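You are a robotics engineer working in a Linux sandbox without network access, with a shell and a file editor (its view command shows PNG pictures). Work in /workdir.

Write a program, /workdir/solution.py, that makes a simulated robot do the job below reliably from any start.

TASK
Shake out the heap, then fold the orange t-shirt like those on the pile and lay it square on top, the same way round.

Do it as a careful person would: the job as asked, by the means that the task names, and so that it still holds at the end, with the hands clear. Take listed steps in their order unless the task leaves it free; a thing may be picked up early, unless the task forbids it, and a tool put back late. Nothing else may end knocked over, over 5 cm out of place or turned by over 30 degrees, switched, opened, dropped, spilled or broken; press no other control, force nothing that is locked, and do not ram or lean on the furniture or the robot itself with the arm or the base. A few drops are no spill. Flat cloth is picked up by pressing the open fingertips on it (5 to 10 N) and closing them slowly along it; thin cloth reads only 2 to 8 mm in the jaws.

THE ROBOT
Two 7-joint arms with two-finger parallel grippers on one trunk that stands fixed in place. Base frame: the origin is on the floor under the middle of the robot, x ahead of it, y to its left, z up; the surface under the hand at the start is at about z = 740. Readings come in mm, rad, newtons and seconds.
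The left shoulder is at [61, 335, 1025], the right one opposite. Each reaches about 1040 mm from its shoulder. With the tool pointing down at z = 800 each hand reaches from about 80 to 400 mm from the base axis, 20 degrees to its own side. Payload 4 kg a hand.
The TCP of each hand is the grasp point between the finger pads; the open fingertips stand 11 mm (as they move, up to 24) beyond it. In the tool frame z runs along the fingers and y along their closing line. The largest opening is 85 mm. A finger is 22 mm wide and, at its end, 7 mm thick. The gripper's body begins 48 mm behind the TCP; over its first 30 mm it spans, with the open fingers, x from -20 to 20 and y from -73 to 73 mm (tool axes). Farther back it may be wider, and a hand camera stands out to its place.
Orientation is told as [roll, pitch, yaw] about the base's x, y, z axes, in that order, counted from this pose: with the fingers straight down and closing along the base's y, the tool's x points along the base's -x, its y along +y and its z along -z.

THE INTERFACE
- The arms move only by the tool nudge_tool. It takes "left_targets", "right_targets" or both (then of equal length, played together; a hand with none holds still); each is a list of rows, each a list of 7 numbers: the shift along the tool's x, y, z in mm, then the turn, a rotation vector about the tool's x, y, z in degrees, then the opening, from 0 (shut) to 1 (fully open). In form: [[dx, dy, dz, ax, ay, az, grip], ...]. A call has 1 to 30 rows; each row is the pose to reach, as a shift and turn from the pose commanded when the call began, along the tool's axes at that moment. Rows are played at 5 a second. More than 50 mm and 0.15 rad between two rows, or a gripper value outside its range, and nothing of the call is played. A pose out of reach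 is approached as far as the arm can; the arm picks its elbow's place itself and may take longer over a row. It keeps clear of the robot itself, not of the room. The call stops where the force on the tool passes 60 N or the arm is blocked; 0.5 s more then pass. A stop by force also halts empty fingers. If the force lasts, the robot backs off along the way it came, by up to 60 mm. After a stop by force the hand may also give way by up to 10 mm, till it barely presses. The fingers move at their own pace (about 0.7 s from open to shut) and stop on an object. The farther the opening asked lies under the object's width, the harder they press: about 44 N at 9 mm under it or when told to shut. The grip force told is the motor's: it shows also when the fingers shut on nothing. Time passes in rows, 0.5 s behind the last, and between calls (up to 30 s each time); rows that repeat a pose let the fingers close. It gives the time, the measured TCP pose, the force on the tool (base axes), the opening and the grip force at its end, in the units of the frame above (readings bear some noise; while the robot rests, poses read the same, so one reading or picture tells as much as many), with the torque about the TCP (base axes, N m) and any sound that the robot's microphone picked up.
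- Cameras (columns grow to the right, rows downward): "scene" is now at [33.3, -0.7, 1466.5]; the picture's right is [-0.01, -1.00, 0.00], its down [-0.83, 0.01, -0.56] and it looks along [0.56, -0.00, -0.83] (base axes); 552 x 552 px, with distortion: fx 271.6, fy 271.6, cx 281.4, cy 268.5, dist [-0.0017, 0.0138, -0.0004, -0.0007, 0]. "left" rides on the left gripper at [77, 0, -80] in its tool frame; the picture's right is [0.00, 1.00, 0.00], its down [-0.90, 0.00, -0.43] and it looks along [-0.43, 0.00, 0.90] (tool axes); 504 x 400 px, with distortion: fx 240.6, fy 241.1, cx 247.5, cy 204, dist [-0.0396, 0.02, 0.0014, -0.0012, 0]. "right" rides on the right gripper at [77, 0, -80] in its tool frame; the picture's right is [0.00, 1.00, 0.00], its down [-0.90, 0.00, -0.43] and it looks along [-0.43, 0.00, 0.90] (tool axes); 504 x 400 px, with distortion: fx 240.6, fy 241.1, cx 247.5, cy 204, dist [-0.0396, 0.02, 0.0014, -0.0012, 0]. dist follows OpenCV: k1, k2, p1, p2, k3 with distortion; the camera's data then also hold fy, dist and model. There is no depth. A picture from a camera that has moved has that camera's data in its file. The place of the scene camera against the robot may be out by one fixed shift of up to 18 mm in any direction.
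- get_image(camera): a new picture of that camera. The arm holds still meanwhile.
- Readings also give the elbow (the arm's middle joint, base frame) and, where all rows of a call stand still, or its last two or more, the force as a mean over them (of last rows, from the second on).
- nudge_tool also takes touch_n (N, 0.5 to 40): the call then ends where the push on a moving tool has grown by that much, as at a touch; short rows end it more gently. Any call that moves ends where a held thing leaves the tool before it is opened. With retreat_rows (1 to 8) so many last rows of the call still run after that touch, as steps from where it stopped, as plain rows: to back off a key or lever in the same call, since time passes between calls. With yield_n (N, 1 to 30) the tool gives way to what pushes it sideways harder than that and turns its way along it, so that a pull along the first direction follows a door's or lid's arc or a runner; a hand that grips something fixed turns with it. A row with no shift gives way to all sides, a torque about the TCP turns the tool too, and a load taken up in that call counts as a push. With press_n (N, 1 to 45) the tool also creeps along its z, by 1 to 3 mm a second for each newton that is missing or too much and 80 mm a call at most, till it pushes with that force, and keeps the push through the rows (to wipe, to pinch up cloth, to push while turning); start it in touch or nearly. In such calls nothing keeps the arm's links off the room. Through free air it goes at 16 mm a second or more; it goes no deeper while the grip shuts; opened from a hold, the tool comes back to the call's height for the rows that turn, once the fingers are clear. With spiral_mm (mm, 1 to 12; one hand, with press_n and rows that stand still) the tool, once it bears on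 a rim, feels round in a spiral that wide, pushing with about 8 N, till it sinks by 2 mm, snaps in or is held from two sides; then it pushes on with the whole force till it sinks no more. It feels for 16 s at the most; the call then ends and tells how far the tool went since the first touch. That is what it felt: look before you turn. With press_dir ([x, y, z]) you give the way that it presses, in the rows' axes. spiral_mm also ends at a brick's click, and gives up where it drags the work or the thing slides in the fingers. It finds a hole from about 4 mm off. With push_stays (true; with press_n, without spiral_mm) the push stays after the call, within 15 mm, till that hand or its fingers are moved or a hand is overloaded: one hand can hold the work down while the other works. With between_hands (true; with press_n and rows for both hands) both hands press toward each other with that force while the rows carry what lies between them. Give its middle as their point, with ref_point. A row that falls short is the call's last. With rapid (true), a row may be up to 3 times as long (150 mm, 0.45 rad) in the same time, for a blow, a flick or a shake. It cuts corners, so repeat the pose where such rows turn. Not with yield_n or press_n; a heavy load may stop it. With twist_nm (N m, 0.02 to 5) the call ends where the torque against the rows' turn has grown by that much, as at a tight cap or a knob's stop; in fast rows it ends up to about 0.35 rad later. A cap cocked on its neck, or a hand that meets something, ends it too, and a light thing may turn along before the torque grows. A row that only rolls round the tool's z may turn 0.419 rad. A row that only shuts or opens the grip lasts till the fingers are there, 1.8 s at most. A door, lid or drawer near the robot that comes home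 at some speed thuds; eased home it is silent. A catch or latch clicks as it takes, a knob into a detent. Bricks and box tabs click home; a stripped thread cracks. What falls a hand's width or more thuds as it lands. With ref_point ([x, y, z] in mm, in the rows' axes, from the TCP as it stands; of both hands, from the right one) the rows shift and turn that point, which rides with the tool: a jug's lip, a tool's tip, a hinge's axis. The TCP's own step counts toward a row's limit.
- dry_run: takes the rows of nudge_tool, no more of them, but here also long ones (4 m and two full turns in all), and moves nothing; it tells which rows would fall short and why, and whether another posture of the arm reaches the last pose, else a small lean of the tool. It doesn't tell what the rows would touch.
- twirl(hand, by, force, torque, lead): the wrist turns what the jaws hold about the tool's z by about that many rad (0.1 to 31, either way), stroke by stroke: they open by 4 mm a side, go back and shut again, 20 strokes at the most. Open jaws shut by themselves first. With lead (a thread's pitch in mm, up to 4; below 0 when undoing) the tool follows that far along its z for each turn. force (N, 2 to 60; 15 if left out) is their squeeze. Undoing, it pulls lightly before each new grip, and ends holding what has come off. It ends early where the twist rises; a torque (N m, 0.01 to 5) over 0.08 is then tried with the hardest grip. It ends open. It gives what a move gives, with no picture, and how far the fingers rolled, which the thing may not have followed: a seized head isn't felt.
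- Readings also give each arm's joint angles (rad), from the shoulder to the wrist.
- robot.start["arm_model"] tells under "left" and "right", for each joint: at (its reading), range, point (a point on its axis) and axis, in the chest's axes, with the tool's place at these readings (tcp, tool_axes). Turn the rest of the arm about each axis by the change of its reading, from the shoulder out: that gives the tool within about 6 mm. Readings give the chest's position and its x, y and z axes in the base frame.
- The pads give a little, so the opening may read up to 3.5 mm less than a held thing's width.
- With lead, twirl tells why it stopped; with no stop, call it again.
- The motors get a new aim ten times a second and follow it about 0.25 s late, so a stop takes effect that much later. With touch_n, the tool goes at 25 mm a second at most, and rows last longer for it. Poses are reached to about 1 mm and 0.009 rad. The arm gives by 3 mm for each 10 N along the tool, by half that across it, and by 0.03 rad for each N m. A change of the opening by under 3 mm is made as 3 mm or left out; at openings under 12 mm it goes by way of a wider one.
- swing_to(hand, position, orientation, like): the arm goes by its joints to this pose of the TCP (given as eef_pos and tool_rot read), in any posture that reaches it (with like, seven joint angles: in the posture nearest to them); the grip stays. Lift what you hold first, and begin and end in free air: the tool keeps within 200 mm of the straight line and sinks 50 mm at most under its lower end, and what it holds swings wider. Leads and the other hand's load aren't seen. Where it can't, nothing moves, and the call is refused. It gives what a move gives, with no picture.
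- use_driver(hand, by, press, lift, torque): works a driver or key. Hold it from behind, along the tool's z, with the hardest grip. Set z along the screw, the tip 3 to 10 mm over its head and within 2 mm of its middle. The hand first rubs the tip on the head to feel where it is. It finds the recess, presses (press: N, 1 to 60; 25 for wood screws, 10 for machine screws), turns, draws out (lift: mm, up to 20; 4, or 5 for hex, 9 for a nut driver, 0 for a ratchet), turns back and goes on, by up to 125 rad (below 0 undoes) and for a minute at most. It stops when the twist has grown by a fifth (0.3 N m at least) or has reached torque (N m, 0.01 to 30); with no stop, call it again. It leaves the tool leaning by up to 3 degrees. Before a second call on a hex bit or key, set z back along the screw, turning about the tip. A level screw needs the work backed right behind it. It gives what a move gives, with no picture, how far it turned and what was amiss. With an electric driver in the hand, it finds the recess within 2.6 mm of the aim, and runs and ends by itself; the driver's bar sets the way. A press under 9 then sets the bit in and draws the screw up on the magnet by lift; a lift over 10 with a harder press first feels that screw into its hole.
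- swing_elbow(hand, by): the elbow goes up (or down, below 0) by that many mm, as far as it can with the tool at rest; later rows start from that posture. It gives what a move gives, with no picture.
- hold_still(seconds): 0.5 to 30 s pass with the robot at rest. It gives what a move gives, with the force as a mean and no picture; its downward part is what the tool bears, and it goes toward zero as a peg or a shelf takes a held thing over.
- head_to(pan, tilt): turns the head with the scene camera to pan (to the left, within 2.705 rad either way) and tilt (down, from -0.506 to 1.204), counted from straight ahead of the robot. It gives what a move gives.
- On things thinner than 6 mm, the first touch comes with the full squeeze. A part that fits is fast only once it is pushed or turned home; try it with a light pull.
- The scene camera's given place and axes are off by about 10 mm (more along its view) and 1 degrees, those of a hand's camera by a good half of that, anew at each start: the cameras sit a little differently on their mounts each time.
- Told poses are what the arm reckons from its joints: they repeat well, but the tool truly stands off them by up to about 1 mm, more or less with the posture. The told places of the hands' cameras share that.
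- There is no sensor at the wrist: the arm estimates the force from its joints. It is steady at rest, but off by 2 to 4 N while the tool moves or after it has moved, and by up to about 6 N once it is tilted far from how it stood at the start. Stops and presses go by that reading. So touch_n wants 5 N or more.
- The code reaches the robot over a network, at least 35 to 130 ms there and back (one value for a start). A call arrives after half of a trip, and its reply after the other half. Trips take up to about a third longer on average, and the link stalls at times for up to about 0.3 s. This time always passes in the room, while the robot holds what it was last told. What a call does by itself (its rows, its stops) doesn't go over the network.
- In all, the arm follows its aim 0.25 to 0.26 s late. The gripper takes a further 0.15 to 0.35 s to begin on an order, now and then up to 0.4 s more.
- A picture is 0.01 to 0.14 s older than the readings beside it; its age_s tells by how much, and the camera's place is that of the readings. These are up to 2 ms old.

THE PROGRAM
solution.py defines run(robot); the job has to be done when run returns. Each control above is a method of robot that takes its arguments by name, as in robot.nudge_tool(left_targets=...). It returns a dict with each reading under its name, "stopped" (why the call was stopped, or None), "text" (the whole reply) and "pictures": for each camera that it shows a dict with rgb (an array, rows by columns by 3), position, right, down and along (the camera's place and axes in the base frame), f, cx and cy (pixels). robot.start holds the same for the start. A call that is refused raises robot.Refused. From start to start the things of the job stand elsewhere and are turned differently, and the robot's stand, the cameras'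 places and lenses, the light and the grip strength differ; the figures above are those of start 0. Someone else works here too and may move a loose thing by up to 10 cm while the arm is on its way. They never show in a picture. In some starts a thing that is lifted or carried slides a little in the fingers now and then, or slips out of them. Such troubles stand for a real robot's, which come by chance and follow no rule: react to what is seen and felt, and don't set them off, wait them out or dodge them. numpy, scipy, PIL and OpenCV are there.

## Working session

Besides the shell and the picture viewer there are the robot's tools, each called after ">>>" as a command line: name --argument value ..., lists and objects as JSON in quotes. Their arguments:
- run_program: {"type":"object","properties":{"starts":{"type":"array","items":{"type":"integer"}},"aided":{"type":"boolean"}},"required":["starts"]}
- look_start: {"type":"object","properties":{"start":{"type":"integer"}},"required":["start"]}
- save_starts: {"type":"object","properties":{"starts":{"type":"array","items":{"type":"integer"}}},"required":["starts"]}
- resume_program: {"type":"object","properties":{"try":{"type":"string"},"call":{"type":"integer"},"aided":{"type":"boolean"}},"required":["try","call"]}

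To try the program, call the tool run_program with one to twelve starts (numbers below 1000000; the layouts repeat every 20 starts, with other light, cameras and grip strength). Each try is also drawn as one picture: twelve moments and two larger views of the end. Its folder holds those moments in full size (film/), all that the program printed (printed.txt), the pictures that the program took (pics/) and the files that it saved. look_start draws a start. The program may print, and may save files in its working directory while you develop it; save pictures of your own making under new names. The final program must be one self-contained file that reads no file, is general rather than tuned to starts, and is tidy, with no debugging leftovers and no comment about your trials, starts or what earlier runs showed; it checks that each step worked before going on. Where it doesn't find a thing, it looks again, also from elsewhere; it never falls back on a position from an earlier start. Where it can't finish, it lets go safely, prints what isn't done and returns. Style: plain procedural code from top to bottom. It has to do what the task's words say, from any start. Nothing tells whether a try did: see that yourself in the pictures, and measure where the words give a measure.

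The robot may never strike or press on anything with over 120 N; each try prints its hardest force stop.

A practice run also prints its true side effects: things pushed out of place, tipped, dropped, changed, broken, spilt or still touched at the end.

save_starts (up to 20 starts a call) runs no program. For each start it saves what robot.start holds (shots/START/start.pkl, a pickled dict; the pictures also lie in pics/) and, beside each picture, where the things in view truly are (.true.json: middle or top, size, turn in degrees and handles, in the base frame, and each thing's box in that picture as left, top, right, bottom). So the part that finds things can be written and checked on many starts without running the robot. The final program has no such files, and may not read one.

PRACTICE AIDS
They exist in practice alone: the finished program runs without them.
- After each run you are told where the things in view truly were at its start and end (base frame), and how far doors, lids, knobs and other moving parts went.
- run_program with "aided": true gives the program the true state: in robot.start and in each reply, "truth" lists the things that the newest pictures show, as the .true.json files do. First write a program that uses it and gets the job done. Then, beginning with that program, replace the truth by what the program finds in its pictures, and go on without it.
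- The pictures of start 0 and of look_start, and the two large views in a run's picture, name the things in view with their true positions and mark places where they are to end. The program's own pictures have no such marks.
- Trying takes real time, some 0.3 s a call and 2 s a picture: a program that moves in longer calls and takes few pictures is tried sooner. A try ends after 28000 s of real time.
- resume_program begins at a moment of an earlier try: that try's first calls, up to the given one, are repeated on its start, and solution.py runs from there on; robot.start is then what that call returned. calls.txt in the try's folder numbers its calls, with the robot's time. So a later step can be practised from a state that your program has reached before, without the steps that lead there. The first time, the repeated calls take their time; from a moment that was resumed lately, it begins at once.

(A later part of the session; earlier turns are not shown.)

View /workdir/w/tmp/o1.png

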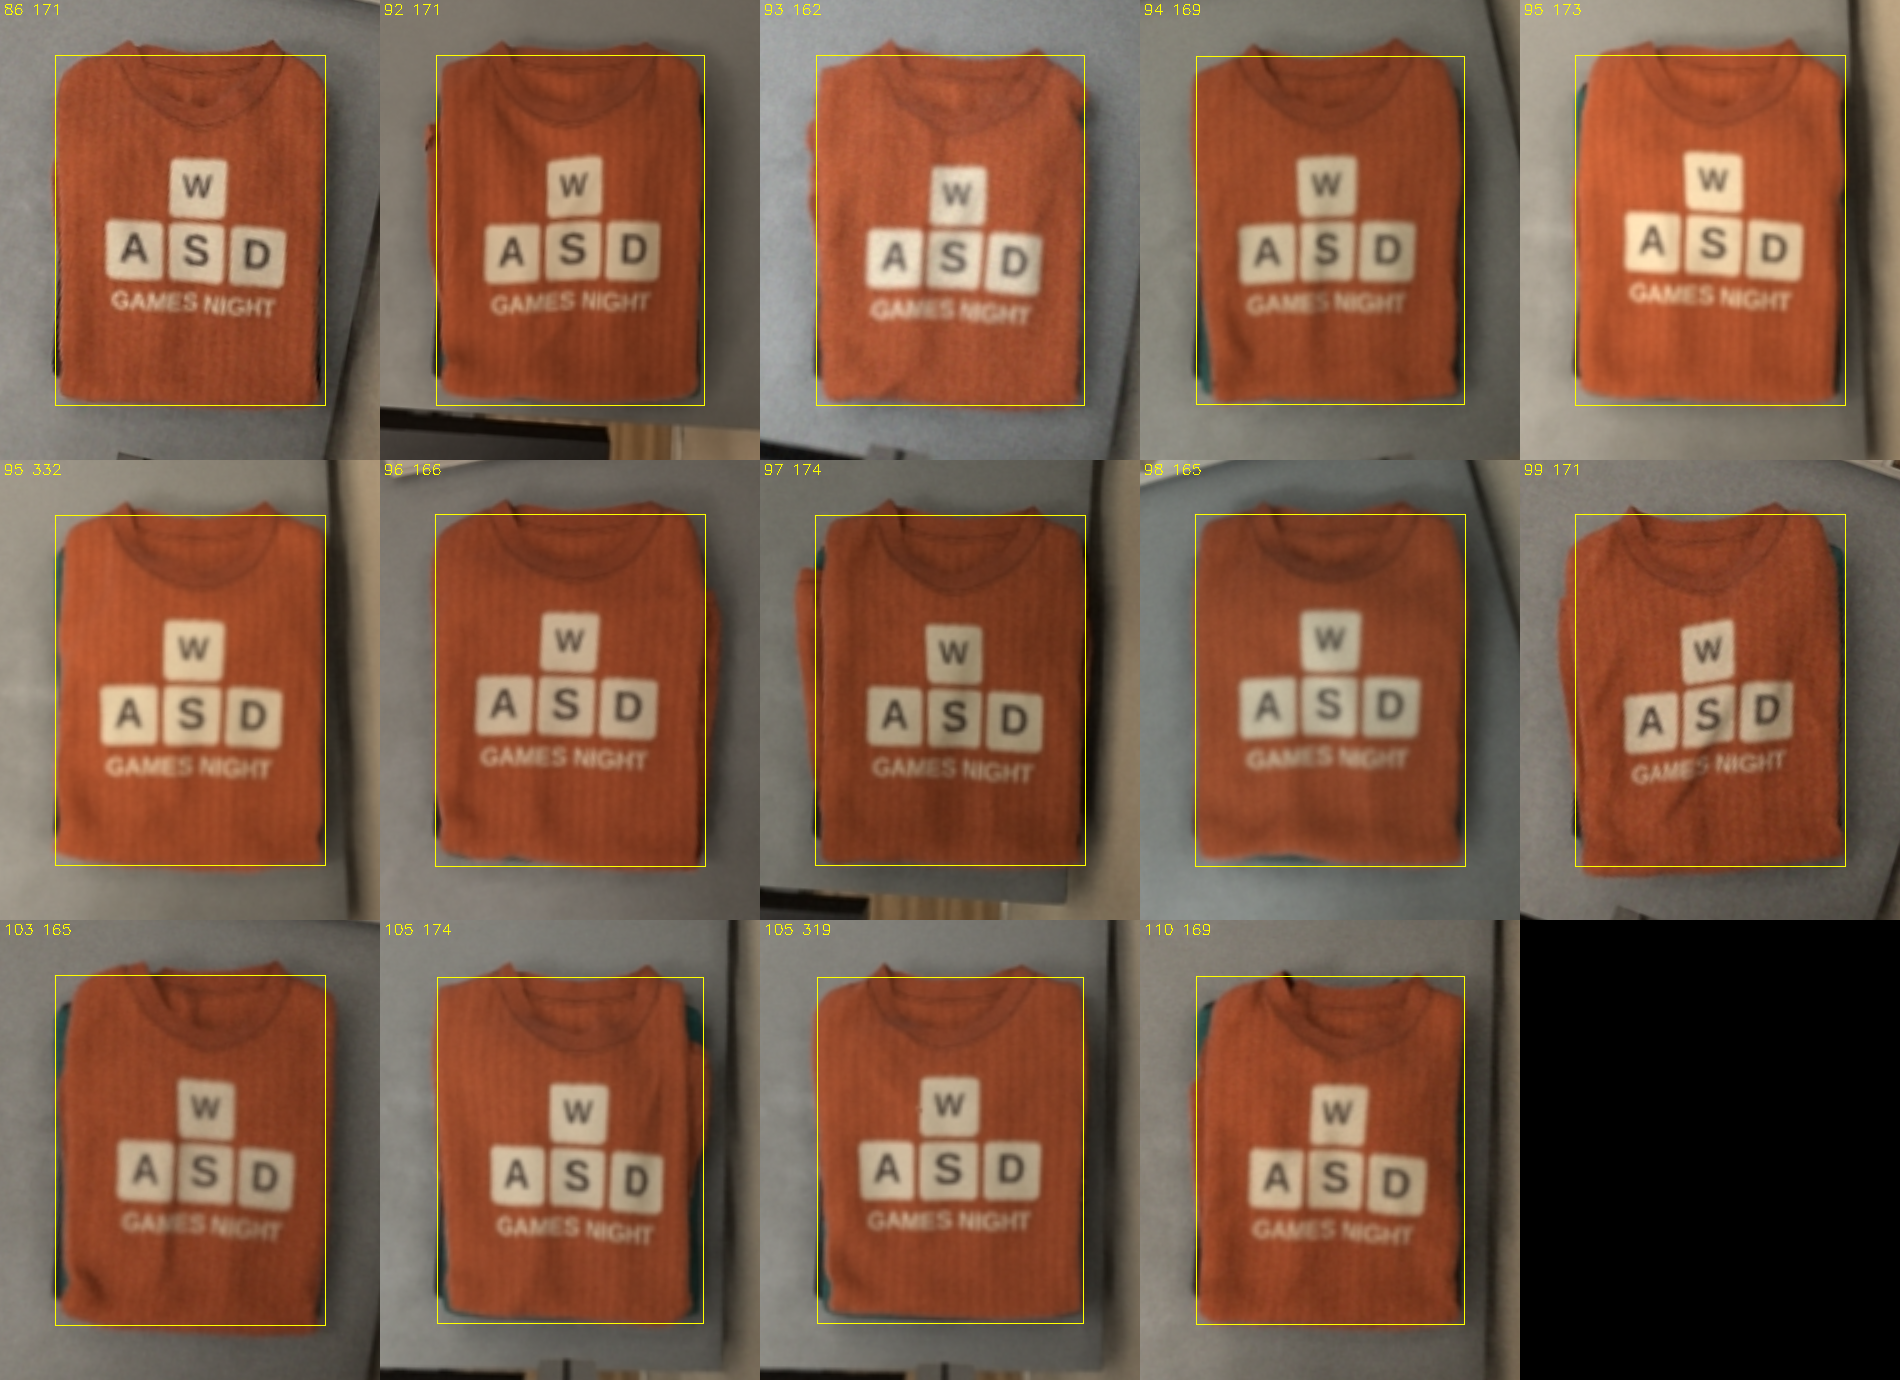

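View /workdir/runs/017_start97/film.png

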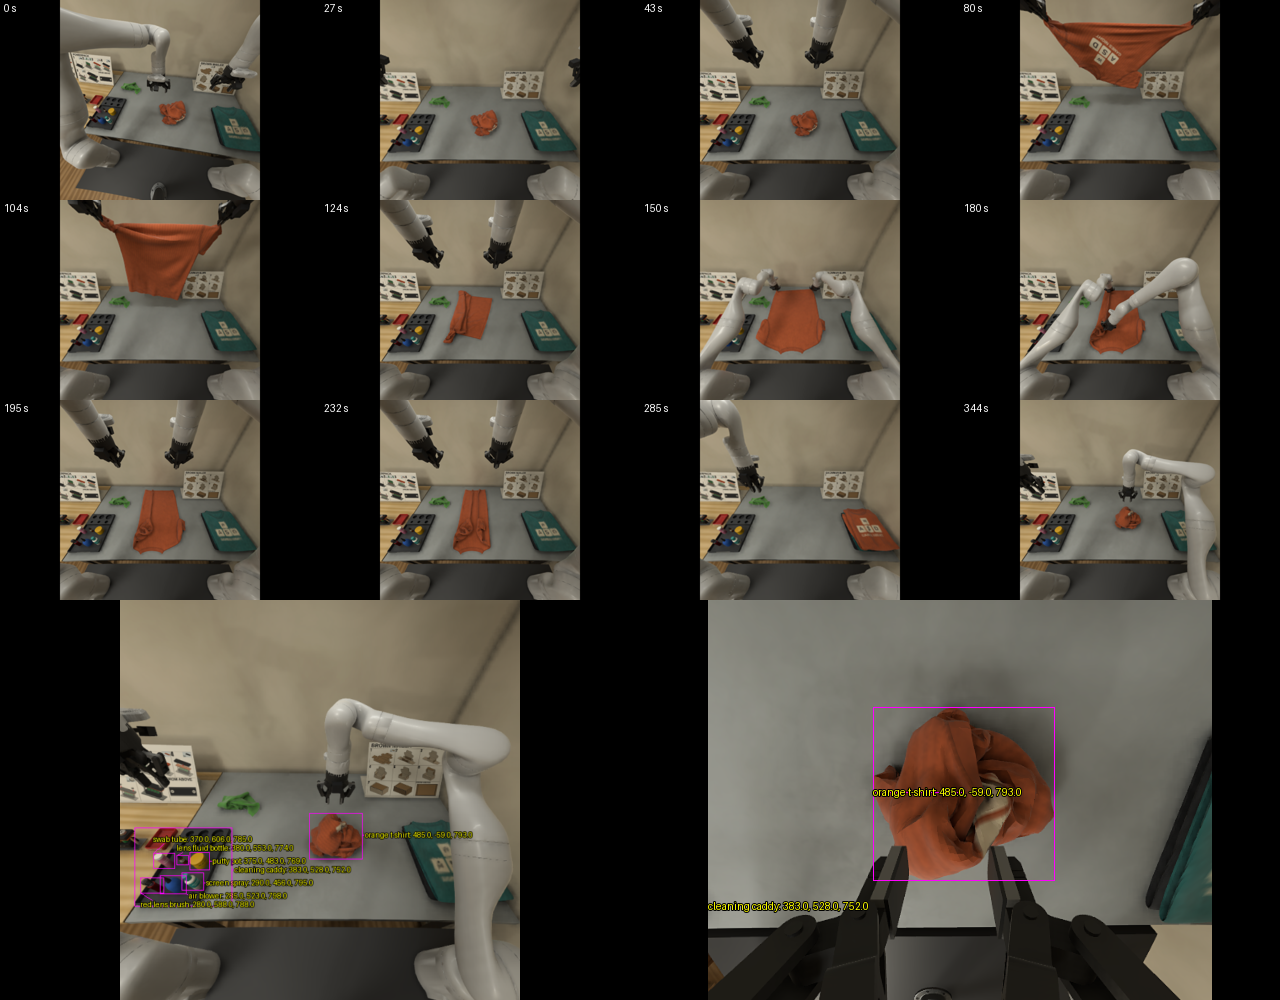

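```bash
cd /workdir/w; wc -l a_head.py b_arm.py c_eye.py d_open.py e_fold.py ../solution.py; diff ../solution.py old/017/solution.py && echo same; cat a_head.py b_arm.py
```

```text
    61 a_head.py
   222 b_arm.py
   302 c_eye.py
   250 d_open.py
   262 e_fold.py
  1097 ../solution.py
  2194 total
same
"""Shake out a heaped t-shirt, fold it like those on the pile and lay it on top of them.

Lengths are in mm and angles in degrees, in the robot's base frame. A hand's pose is the vector
[x, y, z, lean towards x, lean towards y, yaw, opening]; at yaw 0 the fingers close along y and
the hand's camera is on the far side. Cloth on the table is handled as an array of the xy points
that it covers.
"""
import cv2
import numpy as np
from scipy.ndimage import binary_fill_holes
from scipy.optimize import least_squares
from scipy.spatial.transform import Rotation

HANDS = LEFT, RIGHT = "left", "right"
CAMERAS = (LEFT, RIGHT, "scene")
SIDE = {LEFT: 1, RIGHT: -1}
OTHER = {LEFT: RIGHT, RIGHT: LEFT}
SHOULDER = {hand: np.array([61.0, 335.0 * SIDE[hand], 1025.0]) for hand in HANDS}
UPPER_ARM, FOREARM, HAND_LENGTH, JAW_TRAVEL = 421.0, 314.0, 310.0, 42.5
FINGERS_DOWN = np.diag([-1.0, 1.0, -1.0])
TABLE, TABLE_COLOUR = 740.0, np.array([145.0, 140.0, 133.0])
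CELL, MAP_CORNER, MAP_SIZE = 2.0, np.array([120.0, -800.0]), (440, 730)
PILE_SEARCH = ((460, -470), (650, -350), (460, -150))
SHIRT_WIDTH, SHIRT_LENGTH, COLLAR_WIDTH = 470.0, 630.0, 145.0  # the length runs from hem to shoulder
STATIONS = (90, 350, 540)  # shoulder, waist and hip, counted from the collar
SLEEVE_TOP, SLEEVE = 108, 170  # where a sleeve begins and where it is pinched, counted from the collar
WIDER, LONGER = 16, 6  # the packet's size over the pile's, at its collar and down its middle
TAPER = 2.0  # how each folded side converges towards the hem
CREASE_IN = 56  # how far from the packet's sides its crease is pinched
CREASE_LEAN, LAY_LEAN = {LEFT: -52, RIGHT: -18}, {LEFT: -58, RIGHT: -8}  # along y, so that both arms reach the pile
CROOKED = 24  # by how much a fold may miss its place
STICKING_OUT = 11  # the 15 mm that are allowed, less what a drooping tip hides from the camera
LAST_ROUND, LAST_REGRIP = 880, 1100  # seconds after which no new attempt or grip is begun

state = {}


class Trouble(Exception):
    """A step did not work."""


class Missed(Trouble):
    """A pinch caught no cloth, or lost it."""


def unit(vector):
    vector = np.asarray(vector, float)
    return vector / max(np.linalg.norm(vector), 1e-9)


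def heading(angle):
    return np.array([np.cos(np.radians(angle)), np.sin(np.radians(angle))])


def bearing(vector):
    return np.degrees(np.arctan2(vector[1], vector[0]))


def wrap(angle, period=360):
    return (angle + period / 2) % period - period / 2


# ---------------------------------------------------------------- arms

def tool_axes(pose):
    lean = Rotation.from_rotvec([pose[4], -pose[3], 0], degrees=True)
    return (lean * Rotation.from_euler("z", pose[5] + 180, degrees=True)).as_matrix() @ FINGERS_DOWN


def measured(hand):
    """The pose that the arm reports, without the opening."""
    reading = state["reading"]
    axes = Rotation.from_euler("xyz", reading[hand + "_tool_rot"]).as_matrix() @ FINGERS_DOWN
    lean = np.degrees(np.arccos(np.clip(-axes[2, 2], -1, 1))) * unit(axes[:2, 2])
    upright = Rotation.from_rotvec([-lean[1], lean[0], 0], degrees=True).as_matrix() @ axes
    if hand in state["pose"]:
        about = state["pose"][hand][5]
    else:
        about = -SIDE[hand] * (35 + np.degrees(reading[hand + "_joint angles"][6]))
    return np.array([*reading[hand + "_eef_pos"], *lean, about + wrap(bearing(upright[:, 0]) - about)])


def azimuth(hand, point):
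    return bearing(np.asarray(point[:2]) - SHOULDER[hand][:2])


def lean_range(hand, point):
    """The least and the most that the tool may lean away from its shoulder at a point."""
    leans = np.arange(-40.0, 100.0)
    out = np.linalg.norm(point[:2] - SHOULDER[hand][:2]) - HAND_LENGTH * np.sin(np.radians(leans))
    up = point[2] - SHOULDER[hand][2] + HAND_LENGTH * np.cos(np.radians(leans))
    span = np.hypot(out, up)
    at_wrist = np.arccos(np.clip((span ** 2 + FOREARM ** 2 - UPPER_ARM ** 2) / (2 * span * FOREARM), -1, 1))
    wrist_bend = np.degrees(np.arctan2(up, out) - at_wrist) + 90 - leans
    excess = np.max([span - 705, 262 - span, 5 * (wrist_bend - 106), 0 * span], axis=0)
    good = leans[excess <= excess.min()]
    return good[0], good[-1]


def within_reach(hand, pose):
    """The pose with its lean changed as little as the arm's reach demands."""
    outward = heading(azimuth(hand, pose))
    lean = pose[3:5] @ outward
    pose = pose.copy()
    pose[3:5] += (np.clip(lean, *lean_range(hand, pose[:3])) - lean) * outward
    return pose


def pose_at(hand, point, yaw=None, grip=None, lean=(0, 0)):
    """A reachable pose at a point; yaw and opening stay as they are unless given."""
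    now = state["pose"][hand]
    pose = np.array([*point, *lean, now[5] if yaw is None else yaw, now[6] if grip is None else grip], float)
    return within_reach(hand, pose)


def shifted(hand, by=(0, 0, 0), grip=None):
    now = state["pose"][hand]
    return pose_at(hand, now[:3] + by, grip=grip, lean=now[3:5])


def tip_offset(pose):
    """From the TCP to where the fingers would touch a level surface."""
    axes = tool_axes(pose)
    beyond = 24.5 - 13.5 * pose[6] ** 2.2
    edge = -np.clip(axes[2, 0] * 3, -1, 1) * 11 * axes[:, 0]
    return beyond * axes[:, 2] + edge - [0, 0, abs(axes[2, 1]) * (JAW_TRAVEL * pose[6] + 5)]


def tips(hand):
    return state["pose"][hand][:3] + tip_offset(state["pose"][hand])


def tips_at(hand, point, yaw=None, grip=None, lean=(0, 0)):
    """A reachable pose that has the fingertips, not the TCP, at a point."""
    pose = pose_at(hand, point, yaw, grip, lean)
    pose[:3] -= tip_offset(pose)
    return pose


def span():
    return np.linalg.norm(tips(LEFT) - tips(RIGHT))


def abreast(stops, apart, angle=0):
    """Ways that keep the hands side by side while the point between them visits the stops."""
    half = np.r_[apart / 2 * heading(angle + 90), 0]
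    return {hand: [tips_at(hand, stop + SIDE[hand] * half, angle) for stop in stops] for hand in HANDS}


def joined(*ways):
    return {hand: [pose for way in ways for pose in way[hand]] for hand in ways[0]}


def send(rows, **options):
    """Play rows of poses (hand -> list) and return why the arms stopped early, if they did."""
    stopped = None
    for first in range(0, len(next(iter(rows.values()))), 30):
        targets = {}
        for hand, poses in rows.items():
            start = state["pose"][hand]
            back = tool_axes(start).T
            targets[hand + "_targets"] = [
                np.r_[back @ (pose[:3] - start[:3]), Rotation.from_matrix(back @ tool_axes(pose)).as_rotvec(degrees=True),
                      np.clip(pose[6], 0, 1)].tolist() for pose in poses[first:first + 30]]
        reading = state["reading"] = state["robot"].nudge_tool(**targets, **options)
        stopped = reading["stopped"] or ("out of reach" if "out of reach" in reading["text"] else None)
        for hand, poses in rows.items():
            known = 6 if stopped else 3
            state["pose"][hand] = np.r_[measured(hand)[:known], poses[first:first + 30][-1][known:]]
        state["held"] = [hand for hand in state["held"] if reading[hand + "_opening"] > 0.7]
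        if stopped:
            break
    return stopped


def play(ways, speed, rest=0, **options):
    """Move the hands together through their waypoints (hand -> pose or list of poses)."""
    ways = {hand: np.vstack([state["pose"][hand], way]) for hand, way in ways.items()}
    step = speed / 5
    turn = 7.5 if step <= 48 else 14
    rows = {hand: [] for hand in ways}
    for leg in range(len(next(iter(ways.values()))) - 1):
        fine, effort = {}, 0
        for hand, way in ways.items():
            line = np.linspace(way[leg], way[leg + 1], 21)
            fine[hand] = np.array([line[0]] + [within_reach(hand, pose) for pose in line[1:-1]] + [line[-1]])
            change = np.diff(fine[hand], axis=0)
            rotation = np.linalg.norm(change[:, 3:5], axis=1) + np.abs(change[:, 5])
            effort = np.maximum(effort, np.maximum(np.linalg.norm(change[:, :3], axis=1) / step, rotation / turn))
        clock = np.r_[0, np.cumsum(effort + 1e-6)]
        ticks = np.linspace(0, clock[-1], int(np.ceil(clock[-1])) + 1)[1:]
        for hand in ways:
            rows[hand] += list(np.array([np.interp(ticks, clock, column) for column in fine[hand].T]).T)
    if step > 48:
        options["rapid"] = True
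    return send({hand: poses + poses[-1:] * rest for hand, poses in rows.items()}, **options)


def move(ways, speed=500, rest=0):
    """Like play, but the hands must arrive and still hold what they held."""
    held = list(state["held"])
    stopped = play(ways, speed, rest)
    if stopped == "out of reach":
        goals = {hand: np.atleast_2d(way)[-1] for hand, way in ways.items()}
        play(goals, speed, rest)
        if all(np.linalg.norm(goal[:3] - state["pose"][hand][:3]) < 30 for hand, goal in goals.items()):
            stopped = None
    if state["held"] != held:
        raise Missed("the shirt slipped out of the fingers")
    if stopped:
        raise Trouble(f"an arm was stopped: {stopped}")


def swing(hand, pose):
    """Go to a pose by the joints, into the posture with the elbow up."""
    direction = np.radians(azimuth(hand, pose))
    like = [-SIDE[hand] * direction, 0.3, 0, 1.5, 0, 1.3, -SIDE[hand] * (np.radians(pose[5]) - direction)]
    orientation = Rotation.from_matrix(tool_axes(pose) @ FINGERS_DOWN).as_euler("xyz")
    state["reading"] = state["robot"].swing_to(hand=hand, position=pose[:3].tolist(), orientation=orientation.tolist(),
                                               like=[float(angle) for angle in like])
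    state["pose"][hand] = pose
    state["pose"][hand] = np.r_[measured(hand), state["reading"][hand + "_opening"] / (2 * JAW_TRAVEL)]


def unwind(hand):
    """Bring an empty arm back into its working posture if its elbow has wandered."""
    if abs(state["reading"][hand + "_joint angles"][2]) > 0.55:
        try:
            swing(hand, state["pose"][hand])
        except state["robot"].Refused:
            print(f"The {hand} arm keeps its posture.")


def pinch_pose(hand, point, yaw, width, lean=0):
    """Open fingertips at a point, both equally low: the tool leans only across their closing line."""
    choices = sorted(((other, turn) for other in range(-60, 61, 2) for turn in range(-30, 31, 10)),
                     key=lambda choice: abs(choice[0] - lean) + 0.6 * abs(choice[1]))
    poses = (tips_at(hand, point, yaw + turn, width, other * heading(yaw + turn)) for other, turn in choices)
    return next((pose for pose in poses if abs(pose[3:5] @ heading(pose[5] + 90)) < 0.3), tips_at(hand, point, yaw, width))


def rub(anchors, opening):
    """Press the fingertips down and change their opening. The finger that an anchor points to stays put."""
    rows = {}
    for hand, anchor in anchors.items():
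        start = state["pose"][hand]
        closing, change = heading(start[5] + 90), opening - start[6]
        travel = np.r_[np.copysign(JAW_TRAVEL, closing @ anchor) * -change * closing, 0, 0, 0, 0, change]
        rows[hand] = [start + share * travel for share in (0, 0, 0, 0, 0, 0.25, 0.5, 0.75, 1, 1)]
    down = unit(sum(-tool_axes(state["pose"][hand])[2] for hand in anchors))
    send(rows, press_n=7, press_dir=down.tolist())


def pinch(poses, anchors):
    """Come down on the cloth and gather it between the fingertips."""
    move({hand: [within_reach(hand, pose + [0, 0, height, 0, 0, 0, 0]) for height in (85, 40, 14)] + [pose]
          for hand, pose in poses.items()})
    rub(anchors, 0)
    state["held"] += [hand for hand in poses if 0.7 < state["reading"][hand + "_opening"]]
    if not set(poses) <= set(state["held"]):
        raise Missed("a pinch caught no cloth")


def take_edge(poses, anchors, detours):
    """Pinch, coming from above by way of points that lie to the side by the detours."""
    move({hand: pose + [*detours.get(hand, (0, 0)), 170, 0, 0, 0, 0] for hand, pose in poses.items()})
    pinch(poses, anchors)


def unpinch(anchors, opening):
    """Open the fingers on the cloth, which draws the pleat between them flat again."""
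    state["held"] = []
    rub(anchors, opening)


def inwards():
    """For each hand, the level direction towards the other."""
    return {hand: unit((tips(OTHER[hand]) - tips(hand))[:2]) for hand in HANDS}


def let_go(hands, opening=0.5):
    state["held"] = [hand for hand in state["held"] if hand not in hands]
    send({hand: [np.r_[state["pose"][hand][:6], opening]] for hand in hands})
```

```bash
cd /workdir/w; cat d_open.py
```

```text
# ---------------------------------------------------------------- looking round

def wake_up():
    """Bring the arms into their working posture, calibrate the cameras and find the pile."""
    robot = state["robot"]
    views = [labelled(robot.start["pictures"][hand], hand) for hand in HANDS]
    robot.head_to(pan=0, tilt=0.78)
    swing(LEFT, pose_at(LEFT, [430, 400, 1220], 0))
    swing(RIGHT, pose_at(RIGHT, [430, -300, 1220], 0))
    for left, right, yaw in ((400, 100, 0), (-120, -420, 0), (470, -470, 90)):
        move({hand: pose_at(hand, [420, y, 1220], -SIDE[hand] * yaw, 0) for hand, y in zip(HANDS, (left, right))}, rest=1)
        views += [picture(hand) for hand in HANDS]
    views.append(picture("scene"))
    balance(views)
    marks = calibrate(views)
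    state["pile top"] = TABLE + 38
    state["pile"] = middle, _, _, width = find_pile(PILE_SEARCH[0])
    on_pile = marks[np.linalg.norm(marks[:, :2] - middle, axis=1) < 0.4 * width, 2]
    if len(on_pile) > 2:
        state["pile top"] = np.median(on_pile)
    state["lane"] = np.clip(middle[1] + 470, 68, 85)


def look_down(spot):
    """A picture from right above a spot on the right half of the table."""
    move({LEFT: [shifted(LEFT, (0, 0, 60)), pose_at(LEFT, [450, 250, 1150], 0)],
          RIGHT: [shifted(RIGHT, (0, 0, 60)), pose_at(RIGHT, [spot[0] - 85, spot[1], 1290], 0, 0, (14, 0))]}, rest=1)
    return [picture(RIGHT)]


def find_pile(guess):
    """The pile's rectangle as seen from right above it. If it is not at the guess, look along the table."""
    for spot in (guess, *PILE_SEARCH):
        try:
            for _ in range(3):
                pile = rectangle(cloth_on_table(look_down(spot), teal, state["pile top"])[0], 0)
                if np.linalg.norm(pile[0] - spot) < 45:
                    return pile
                spot = pile[0]
        except Trouble as trouble:
            print("While looking for the pile:", trouble)
    raise Trouble("the pile was not found")


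def survey(aside=0):
    """Pictures of the table's middle, or of a part beside it, with the empty hands raised."""
    y = state["lane"] + aside
    move({hand: [shifted(hand, (0, 0, 30)), shifted(hand, (0, 0, 90)),
                 pose_at(hand, [480, y + SIDE[hand] * 150, 1280], 0, 0, (25, 0))] for hand in HANDS}, 600, rest=1)
    for hand in HANDS:
        unwind(hand)
    return [picture(camera) for camera in CAMERAS]


def find_shirt():
    """Pictures that show the shirt: from the middle if it lies there, else from either side."""
    for aside in (0, -350, 200):
        views = survey(aside)
        if covered(views, orange, TABLE + 8, 0.9).sum() * CELL ** 2 > 15000:
            return views
    raise Trouble("the shirt was not found")


def level_at(point):
    """The height of what the cloth lies on at a point."""
    middle, angle, length, width = state["pile"]
    along, across = local(point, middle, angle)
    return state["pile top"] if abs(along) < length / 2 + 30 and abs(across) < width / 2 + 30 else TABLE


# ---------------------------------------------------------------- shaking out

def shake(hands, stroke):
    strokes = np.outer((1, 1, 0, 0, 1, 1, 0), stroke)
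    move({hand: [shifted(hand, by) for by in strokes] for hand in hands}, 720, rest=4)


def take_off_pile():
    """Pinch the shirt well inside the pile's edges and lift it clear."""
    middle, angle, _, _ = state["pile"]
    points, _ = cloth_on_table(look_down(middle), level=state["pile top"] + 20)
    direction = heading(angle + 45)
    spot = extremity(points, direction) - 35 * direction
    take_edge({RIGHT: pinch_pose(RIGHT, [*spot, state["pile top"] + 20], angle, 0.5)}, {RIGHT: -direction}, {})
    move({RIGHT: shifted(RIGHT, (-60, 0, 500))}, 300)


def take_heap(views, inset):
    """Pinch the lying shirt a little inside the place where it sticks out farthest."""
    points, _ = cloth_on_table(views, agreement=0.9)
    free = points[(abs(points[:, 1] - state["lane"]) < 240) & (abs(points[:, 0] - 540) < 270)]
    if len(free) < 500:
        if level_at(points.mean(axis=0)) > TABLE:
            return take_off_pile()
        free = points
    outward = free - points.mean(axis=0)
    direction = unit(outward[np.argmax(np.linalg.norm(outward, axis=1))])
    spot = extremity(free, direction) - inset * direction
    hand = LEFT if spot[1] > 0 else RIGHT
    yaw = np.clip(azimuth(hand, spot), -45, 45)
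    move({OTHER[hand]: pose_at(OTHER[hand], [430, -SIDE[hand] * 380, 1150], 0)})
    pinch({hand: pinch_pose(hand, [*spot, level_at(spot) + 16], yaw, 0.6)}, {hand: -direction})


def take_end(hand, direction):
    """Pinch the end of the shirt that trails on the table below the hand's camera."""
    points, _ = cloth_on_table([picture(hand)], level=TABLE + 8)
    spot = extremity(points, direction)
    pinch({hand: pinch_pose(hand, [*spot, level_at(spot) + 12], 0, 0.5)}, {hand: points.mean(axis=0) - spot})


def take_lowest(holder):
    """Shake the shirt from one hand, trail its lowest end over the table and pinch that with the other."""
    hand, side = OTHER[holder], -SIDE[holder]
    x, y, top = 480, state["lane"] + side * 90, 1540
    park = pose_at(hand, [430, y + side * 300, 1150], 0, 0.5)
    move({holder: [shifted(holder, (0, 0, 80)), tips_at(holder, [x, y - side * 100, max(1250, tips(holder)[2])], 0),
                   tips_at(holder, [x, y, top], 0)],
          hand: [shifted(hand, (0, 0, 80)), park, park]}, 600)
    shake([holder], (0, 0, -110))
    unwind(hand)
    length = cloth_in_air(x, top)[0][:, 1].max()
    laid = np.clip(length - 150, 80, 260)
    move({holder: [tips_at(holder, [x, y, TABLE + length + 30]),
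                   tips_at(holder, [x, y - side * (laid + 90), max(TABLE + length - laid, TABLE + 100)])],
          hand: [park, pose_at(hand, [x - 60, y + side * 40, 1200], 0, 0, (8, 0))]}, 380, rest=1)
    take_end(hand, [0, side])


def hold_up():
    """Stretch and shake the shirt between both hands; returns its outline and whether its print shows."""
    x, top, apart = 660, 1410, 0.98 * span()
    move(joined({hand: [shifted(hand, (0, 0, 40))] for hand in HANDS}, abreast([[x, 0, top]], apart)))
    play(abreast([[x, 0, top]], min(apart + 330, 790)), 100, touch_n=7)
    if len(state["held"]) < 2:
        raise Missed("the shirt slipped out of the fingers")
    move(abreast([[x, 0, top]], span() - 8))
    shake(HANDS, (-100, 0, 0))
    return cloth_in_air(x, top)


def take_apex(hand, depth, y):
    """Trail the hanging flap over the table; one hand lets go and pinches the flap's tip."""
    laid = min(260, depth - 140)
    move(abreast([[680, 0, TABLE + depth + 30], [610 - laid, 0, TABLE + depth - laid]], span() - 30), 340)
    let_go([hand], 0.6)
    move({hand: [shifted(hand, (0, 0, 100)), pose_at(hand, [570, y, 1200], 0, 0, (10, 0))]}, rest=1)
    take_end(hand, [1, 0])


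def lay_towards(depth, y):
    """Lay the hanging shirt down with its lower edge at the far side of the table."""
    apart = span() - 10
    middle = min(state["lane"] - 30 - y, 380 - apart / 2)
    move(abreast([[720, middle, TABLE + depth + 40]], apart), 300, rest=2)
    move(joined(abreast([[400, middle, TABLE + depth - 270]], apart),
                abreast([[310, middle, TABLE + 80]], min(apart, 520))), 300)
    let_go(HANDS)


def take_hem(hem):
    """Pinch both corners of the hem. If it lies along x, the left hand takes the far one."""
    angle, corners = hem
    inward = unit(corners[0] - corners[1])
    spots = [corner - 20 * heading(angle) - side * 20 * inward for side, corner in zip((1, -1), corners)]
    yaw = wrap(bearing(inward) - 90 + 20, 180) - 20
    spots.sort(key=lambda spot: -spot @ heading(yaw + 90))
    pinch({hand: pinch_pose(hand, [*spot, level_at(spot) + 10], yaw, 0.5) for hand, spot in zip(HANDS, spots)},
          {hand: -SIDE[hand] * heading(yaw + 90) for hand in HANDS})


def lay_sideways(depth, offset):
    """Turn the hanging shirt a quarter round and lay it down with its lower edge towards the pile."""
    apart, y = min(span() - 10, 660), state["lane"] - 190
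    x = np.clip(550 + offset, 560, 590)
    move(joined(abreast([[620, y + 60, TABLE + depth + 70]], apart, 45),
                abreast([[x, y, TABLE + depth + 50]], apart, 90)), 400, rest=2)
    move(joined(abreast([[x, y + 260, TABLE + depth - 220]], min(apart, 600), 90),
                abreast([[x - 20, y + 330, TABLE + 90]], 460, 90)), 300)
    let_go(HANDS)


def lay_away():
    """Lay the shirt, held by its hem, on its front with the collar towards the robot. The hem ends slack."""
    apart, y, length = span(), state["lane"], SHIRT_LENGTH - 15
    move(abreast([[215, y, TABLE + length + 22]], apart), 350, rest=4)
    move(joined(abreast([[350, y, TABLE + length - 55], [785, y, TABLE + 120]], apart),
                abreast([[875, y, TABLE + 12]], apart - 32)), 240)
    unpinch(inwards(), 0.45)
    move({hand: [shifted(hand, (0, 0, 40)), shifted(hand, (-40, -SIDE[hand] * 50, 110))] for hand in HANDS}, 240)


def regrip():
    """Judge from the way the shirt hangs between both hands what to take next."""
    if span() < 250:
        return let_go(state["held"][:1], 0.6)
    outline, printed = hold_up()
    apex = y, depth = outline[outline[:, 1].argmax()]
    bottom = outline[outline[:, 1] > depth - 90, 0]
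    body = outline[abs(outline[:, 1] - min(330, depth)) < 60, 0]
    hollow = {hand: max(np.linalg.norm(outline - point, axis=1).min()
                        for point in np.linspace([SIDE[hand] * span() / 2, 0], apex, 9)[2:-2]) for hand in HANDS}
    upright = abs(np.ptp(body) - SHIRT_WIDTH - 10) < 65
    by_hem = upright and span() < 540 and depth > 550 and np.ptp(bottom) > 330
    by_sleeves = upright and span() >= 540 and depth > 460 and np.ptp(bottom) > 400
    pointed = depth > 340 and np.ptp(bottom) < 360
    diagonal = pointed and span() > 640 and np.ptp(body) <= 560
    if by_hem and not printed:
        lay_away()
    elif by_sleeves:
        (lay_towards if printed else lay_sideways)(depth, (bottom.min() + bottom.max()) / 2)
    elif diagonal and max(hollow.values()) > 18:  # the apex is a sleeve and the hollow its armpit
        take_apex(max(HANDS, key=hollow.get), depth, y)
    elif diagonal or (pointed and np.ptp(body) > 560):  # the apex is a corner of the hem
        take_apex(RIGHT if y > 0 else LEFT, depth, y)
    else:  # one end is let fall over the middle of the table, where it can sweep nothing along
        move(abreast([[660, 0, 1410]], 260))
        let_go(state["held"][:1], 0.6)


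def open_out():
    """Regrip the shirt until it lies flat on its front; returns its points."""
    hem_tries = setbacks = 0
    while state["reading"]["time_s"] < LAST_REGRIP and setbacks < 8:
        try:
            if len(state["held"]) == 2:
                regrip()
            elif state["held"]:
                take_lowest(state["held"][0])
            else:
                views = find_shirt()
                points, printed = cloth_on_table(views)
                hem = find_hem(points)
                if hem and not printed and lies_flat(points, hem):
                    return cloth_on_table(views, level=TABLE + 8, agreement=0.9)[0]
                hem_tries = hem_tries + 1 if hem and hem_tries < 4 else 0
                if hem_tries:
                    take_hem(hem)
                else:
                    take_heap(views, 8 + 6 * setbacks)
            setbacks = 0
        except Trouble as trouble:
            print("While shaking out:", trouble)
            setbacks += 1
            free = [hand for hand in HANDS if hand not in state["held"]]
            if free:
                let_go(free)
    raise Trouble("the shirt would not open out")
```

```bash
cd /workdir/w; cat e_fold.py
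```

```text
# ---------------------------------------------------------------- folding

def lying():
    """The points of the shirt as it lies on the table."""
    return cloth_on_table(survey(), level=TABLE + 8, agreement=0.9)[0]


def attempt(step, points, *details):
    """Do a step that begins with a pinch, again and deeper after a miss. A slip that changed the shape ends it."""
    for deeper in (0, 7, 14):
        try:
            return step(points, deeper, *details)
        except Missed as miss:
            print("While folding:", miss)
            let_go(HANDS)
            area, points = len(points), lying()
            if abs(len(points) / area - 1) > 0.06:
                return None
    raise Trouble("the cloth could not be pinched")


def carry_over(hand, end, height, yaw, lean):
    """The way that carries pinched cloth through an arc to where the fingertips are to end."""
    start, now = tips(hand), state["pose"][hand]
    way = []
    for share in (0.2, 0.4, 0.6, 0.8, 1):
        point = start + (end - start) * (1 - np.cos(np.pi * share)) / 2 + [0, 0, height * np.sin(np.pi * share)]
        way.append(tips_at(hand, point, now[5] + (yaw - now[5]) * share, lean=now[3:5] + (lean - now[3:5]) * share))
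    return way


def draw_in(direction, cameras, spare):
    """Draw the held flap on until the cameras show that its fold has nothing to spare for either hand."""
    for _ in range(3):
        left_over = spare(points_of(covered([picture(camera) for camera in cameras], orange, TABLE + 14)))
        if max(left_over.values()) < 4:
            return
        move({hand: shifted(hand, np.clip(1.8 * more, 0, 45) * direction) for hand, more in left_over.items()}, 120, rest=1)


def drop_flap(hands, sweep):
    """Let go and rise, with a level sweep that lays the pinched end over."""
    let_go(hands, 0.3)
    move({hand: [shifted(hand, [*sweep, height]) for height in (10, 90)] for hand in hands}, 240)


def fold_line(points, hand):
    """Where a hand's side of the shirt is to fold. The strip narrows towards the hem, which is to lie hidden."""
    width = state["pile"][3] + WIDER
    if hand == LEFT:
        neck, angle = middle_line(points)
        return placed_on(neck, angle, 0, width / 2), angle - TAPER
    shoulder, angle = left_edge(points)
    return placed_on(shoulder, angle, 0, -width), angle + 2 * TAPER


def fold_side(points, deeper, far, line):
    """Turn one side of the shirt over a line. The far hand takes the hem, the other the sleeve."""
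    near, side = OTHER[far], SIDE[far]
    origin, angle = line
    outward = side * heading(angle + 90)
    along, across = local(points, origin, angle) * [[1], [side]]
    hip = edge_at(along, across, 50, 15) - 38
    top, middle = (edge_at(across, along, place, 8) for place in (SLEEVE_TOP, SLEEVE))
    root = min(middle, top + 7)  # what sticks out farther than the sleeve's top is its loose end
    sleeve = placed_on(origin, angle, SLEEVE, side * (root - 3 - deeper))
    hem = placed_on(origin, angle, hip, side * (edge_at(across, along, hip, 8) - 15 - deeper))

    def turning(hand, pull, allowance, height, yaw, lean):
        place, reach = local(tips(hand)[:2], origin, angle) * [1, side]
        end = np.r_[placed_on(origin, angle, place + pull, side * (allowance - reach)), TABLE + height]
        return carry_over(hand, end, 0.75 * reach, yaw, lean)

    def spare(seen):
        trend = np.polyfit(STATIONS, beyond(seen, *line, side), 1)
        return {near: np.polyval(trend, SLEEVE), far: np.polyval(trend, hip)}

    move({far: pose_at(far, [430, side * 480, 1200], 0)})
    take_edge({near: pinch_pose(near, [*sleeve, TABLE + 16], angle + side * 10, 0.5)}, {near: -outward}, {})
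    move({near: tips_at(near, tips(near) + [*(-6 * outward), 22], lean=28 * outward)})
    take_edge({far: pinch_pose(far, [*hem, TABLE + 10], angle, 0.5, 28)}, {far: -outward}, {})
    move({far: turning(far, 4, 18, 18, state["pose"][far][5], state["pose"][far][3:5]),
          near: turning(near, -4, 40, 32, angle, 28 * outward)}, 210)
    draw_in(np.r_[-outward, 0], ["scene"], spare)
    drop_flap(HANDS, -35 * outward)


def tuck_sleeve(points, deeper, hand, line):
    """Turn in the end of a sleeve that sticks out of a side fold; tells whether there was one."""
    outward = SIDE[hand] * heading(line[1] + 90)
    along, across = local(points, *line) * [[1], [SIDE[hand]]]
    overhang = edge_at(across, along, 0, 330) - beyond(points, *line, SIDE[hand])[:2].mean()
    if overhang < 22:
        return False
    spot = extremity(points[along < 330], outward) - deeper * outward
    take_edge({hand: pinch_pose(hand, [*spot, TABLE + 14], line[1], 0.36)}, {hand: -outward}, {})
    end, now = np.r_[spot - (2 * overhang + 60) * outward, TABLE + 45], state["pose"][hand]
    move({hand: carry_over(hand, end, 50, now[5], now[3:5])}, 210)
    drop_flap([hand], -15 * outward)
    return True


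def fold_across(points, deeper):
    """Turn the hem over onto the back, so that the packet is as long as the pile."""
    middle, angle, length, width = rectangle(points, 0)
    ahead = heading(angle)
    crease = middle + (state["pile"][2] + LONGER - length / 2) * ahead
    along, across = local(points, crease, angle)
    poses = {}
    for hand, side in SIDE.items():
        hem = edge_at(along, across, side * (width / 2 - 55), 15) - 26
        edge = edge_at(side * across, along, hem, 8) - 14 - deeper
        poses[hand] = pinch_pose(hand, [*placed_on(crease, angle, hem, side * edge), TABLE + 16], angle, 0.5)
    take_edge(poses, inwards(), {})

    def turning(hand):
        reach, aside = local(tips(hand)[:2], crease, angle)
        radius = reach - 16
        return [tips_at(hand, [*placed_on(crease, angle, forward * radius, aside + SIDE[hand]), TABLE + up * radius],
                        lean=22 * ahead + [0, -8 * SIDE[hand]])
                for forward, up in ((0.8, 0.35), (0.38, 0.68), (-0.1, 0.8), (-0.55, 0.45))]

    def spare(seen):
        along, across = local(seen, crease, angle)
        edges = {hand: np.mean([along[abs(across - side * place) < 4].max(initial=-12) for place in (40, 65, 90, 105)])
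                 for hand, side in SIDE.items()}
        return {hand: edge - min(0, *edges.values()) for hand, edge in edges.items()}

    def lowering(hand):
        drop = tips(hand)[2] - TABLE - 58
        return tips_at(hand, tips(hand) - [*(0.4 * drop * ahead), drop], lean=(0, -8 * SIDE[hand]))

    move({hand: turning(hand) for hand in HANDS}, 210, rest=1)
    draw_in(np.r_[-0.4 * ahead, 0.6], HANDS, spare)
    move({hand: lowering(hand) for hand in HANDS}, 160)
    drop_flap(HANDS, -15 * ahead)


def fold_up(points):
    """Fold the flat shirt into a packet of the pile's size, checking each fold; returns its points."""
    for hand in HANDS:
        line = fold_line(points, hand)
        attempt(fold_side, points, hand, line)
        points = lying()
        if attempt(tuck_sleeve, points, hand, line):
            points = lying()
        if abs(beyond(points, *line, SIDE[hand])).max() > CROOKED:
            raise Trouble("a side fold is crooked")
    attempt(fold_across, points)
    points = lying()
    if abs(np.subtract(rectangle(points, 0)[2:], state["pile"][2:])).max() > CROOKED:
        raise Trouble("the packet is not the size of the pile")
    return points


# ---------------------------------------------------------------- stacking

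def take_crease(points, deeper):
    """Pinch the packet near both ends of its crease; returns where the fingers hold it, its direction and length."""
    middle, angle, length, width = rectangle(points, 0)
    along, across = local(points, middle, angle)
    poses = {}
    for hand, side in SIDE.items():
        y = side * (width / 2 - CREASE_IN)
        spot = placed_on(middle, angle, edge_at(along, across, y, 12) - 10 - deeper, y)
        lean = -8 * heading(angle) + CREASE_LEAN[hand] * heading(angle + 90)
        poses[hand] = tips_at(hand, [*spot, TABLE + 12], angle - side * 90, 0.6, lean)
    take_edge(poses, dict.fromkeys(HANDS, -heading(angle)), {hand: (0, 30 * side) for hand, side in SIDE.items()})
    return {hand: local(tips(hand)[:2], middle, angle) for hand in HANDS}, angle, length


def stack(points):
    """Lift the packet by its crease and lay it on the pile, collar first, which turns its front up."""
    state["pile"] = middle, angle, _, _ = find_pile(state["pile"][0])
    hold = attempt(take_crease, points)
    if not hold:
        raise Trouble("the packet fell out of shape")
    grips, turned, length = hold

    def lifting(hand):
        height = length / 2 + grips[hand][0] + state["pile top"] - TABLE + 55
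        return [shifted(hand, [*(-back * heading(turned)), up]) for back, up in ((0, 50), (30, 190), (60, height))]

    def laying(hand):
        reach, across = grips[hand] + [0, SIDE[hand]]
        drop = length / 2 + reach
        stops = [(length / 2, 12, drop + 45), (length / 2 - 20, 12, drop - 15),
                 (55 - reach, 4, 65), (7 - reach, 2, 32), (-5 - reach, 2, 22)]
        return [tips_at(hand, [*placed_on(middle, angle, along, across + aside), state["pile top"] + height],
                        angle - SIDE[hand] * 90, lean=(0, LAY_LEAN[hand])) for along, aside, height in stops]

    move({hand: lifting(hand) for hand in HANDS}, 240, rest=2)
    move({hand: laying(hand)[0] for hand in HANDS}, 220, rest=5)
    move({hand: laying(hand)[1:] for hand in HANDS}, 160)
    let_go(HANDS, 0.3)
    back = -30 * heading(angle)
    move({hand: [shifted(hand, by) for by in ([*back, 2], [*back, 45], [70, 0, 110])] for hand in HANDS}, 150)


def faults():
    """What is wrong with the shirt on the pile."""
    pile_middle, pile_angle, *pile_size = state["pile"]
    views = look_down(pile_middle)
    points, printed = cloth_on_table(views, level=state["pile top"] + 20)
    middle, angle, _, _ = rectangle(points, pile_angle)
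    placing = local(points, pile_middle, pile_angle)
    overhang = np.array([placing.max(axis=1), -placing.min(axis=1)]) - np.divide(pile_size, 2)
    excess = overhang.sum(axis=0)
    along, across = local(points, middle, angle)
    _, right, left = slices(points, middle, angle, along.min() + 30, along.max() - 45)
    below = local(points_of(covered(views, teal, state["pile top"])), pile_middle, pile_angle)
    checks = {
        "its front is not on top": not printed,
        "its collar is not in the middle": abs(collar_offset(points, middle, angle + 180, 34)) > 24,
        "its collar is crumpled": collar_width(points, middle, angle) < 0.85 * COLLAR_WIDTH,
        "it is not the size of the pile": excess.max() > 25 or excess.min() < -6,
        "it does not lie square on the pile": abs(overhang).max() > 22 or abs(angle - pile_angle) > 5,
        "a part of it sticks out": max(across.max() - np.median(left), np.median(right) - across.min()) > STICKING_OUT,
        "the pile has moved": (abs(below.T) > np.divide(pile_size, 2) + 12).any(axis=1).sum() > 100,
    }
    return [fault for fault, found in checks.items() if found]


def step_back():
    """Put down whatever the hands hold and raise them."""
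    if state["held"]:
        play({hand: [tips_at(hand, [520, state["lane"] + SIDE[hand] * 120, height])
                     for height in (max(tips(hand)[2], 1150), TABLE + 100)] for hand in state["held"]}, 250)
    let_go(HANDS)
    play({hand: shifted(hand, (0, 0, max(0, 1050 - state["pose"][hand][2]))) for hand in HANDS}, 240)


def do_job():
    """Fold and stack the shirt, starting over while the result is amiss and there is time."""
    wake_up()
    while True:
        flat = open_out()
        try:
            stack(fold_up(flat))
            amiss = "; ".join(faults())
        except Trouble as trouble:
            amiss = str(trouble)
        if not amiss:
            return
        if state["reading"]["time_s"] > LAST_ROUND:
            raise Trouble(amiss)
        print("Starting over:", amiss)


def run(robot):
    state.update(robot=robot, reading=robot.start, pose={}, held=[], gain={},
                 mount={camera: np.zeros(6) for camera in CAMERAS})
    for hand in HANDS:
        state["pose"][hand] = np.r_[measured(hand), 1]
    try:
        do_job()
        print("The shirt is folded and lies on the pile.")
    except (Trouble, robot.Refused) as trouble:
        print("Not done:", trouble)
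        step_back()
```

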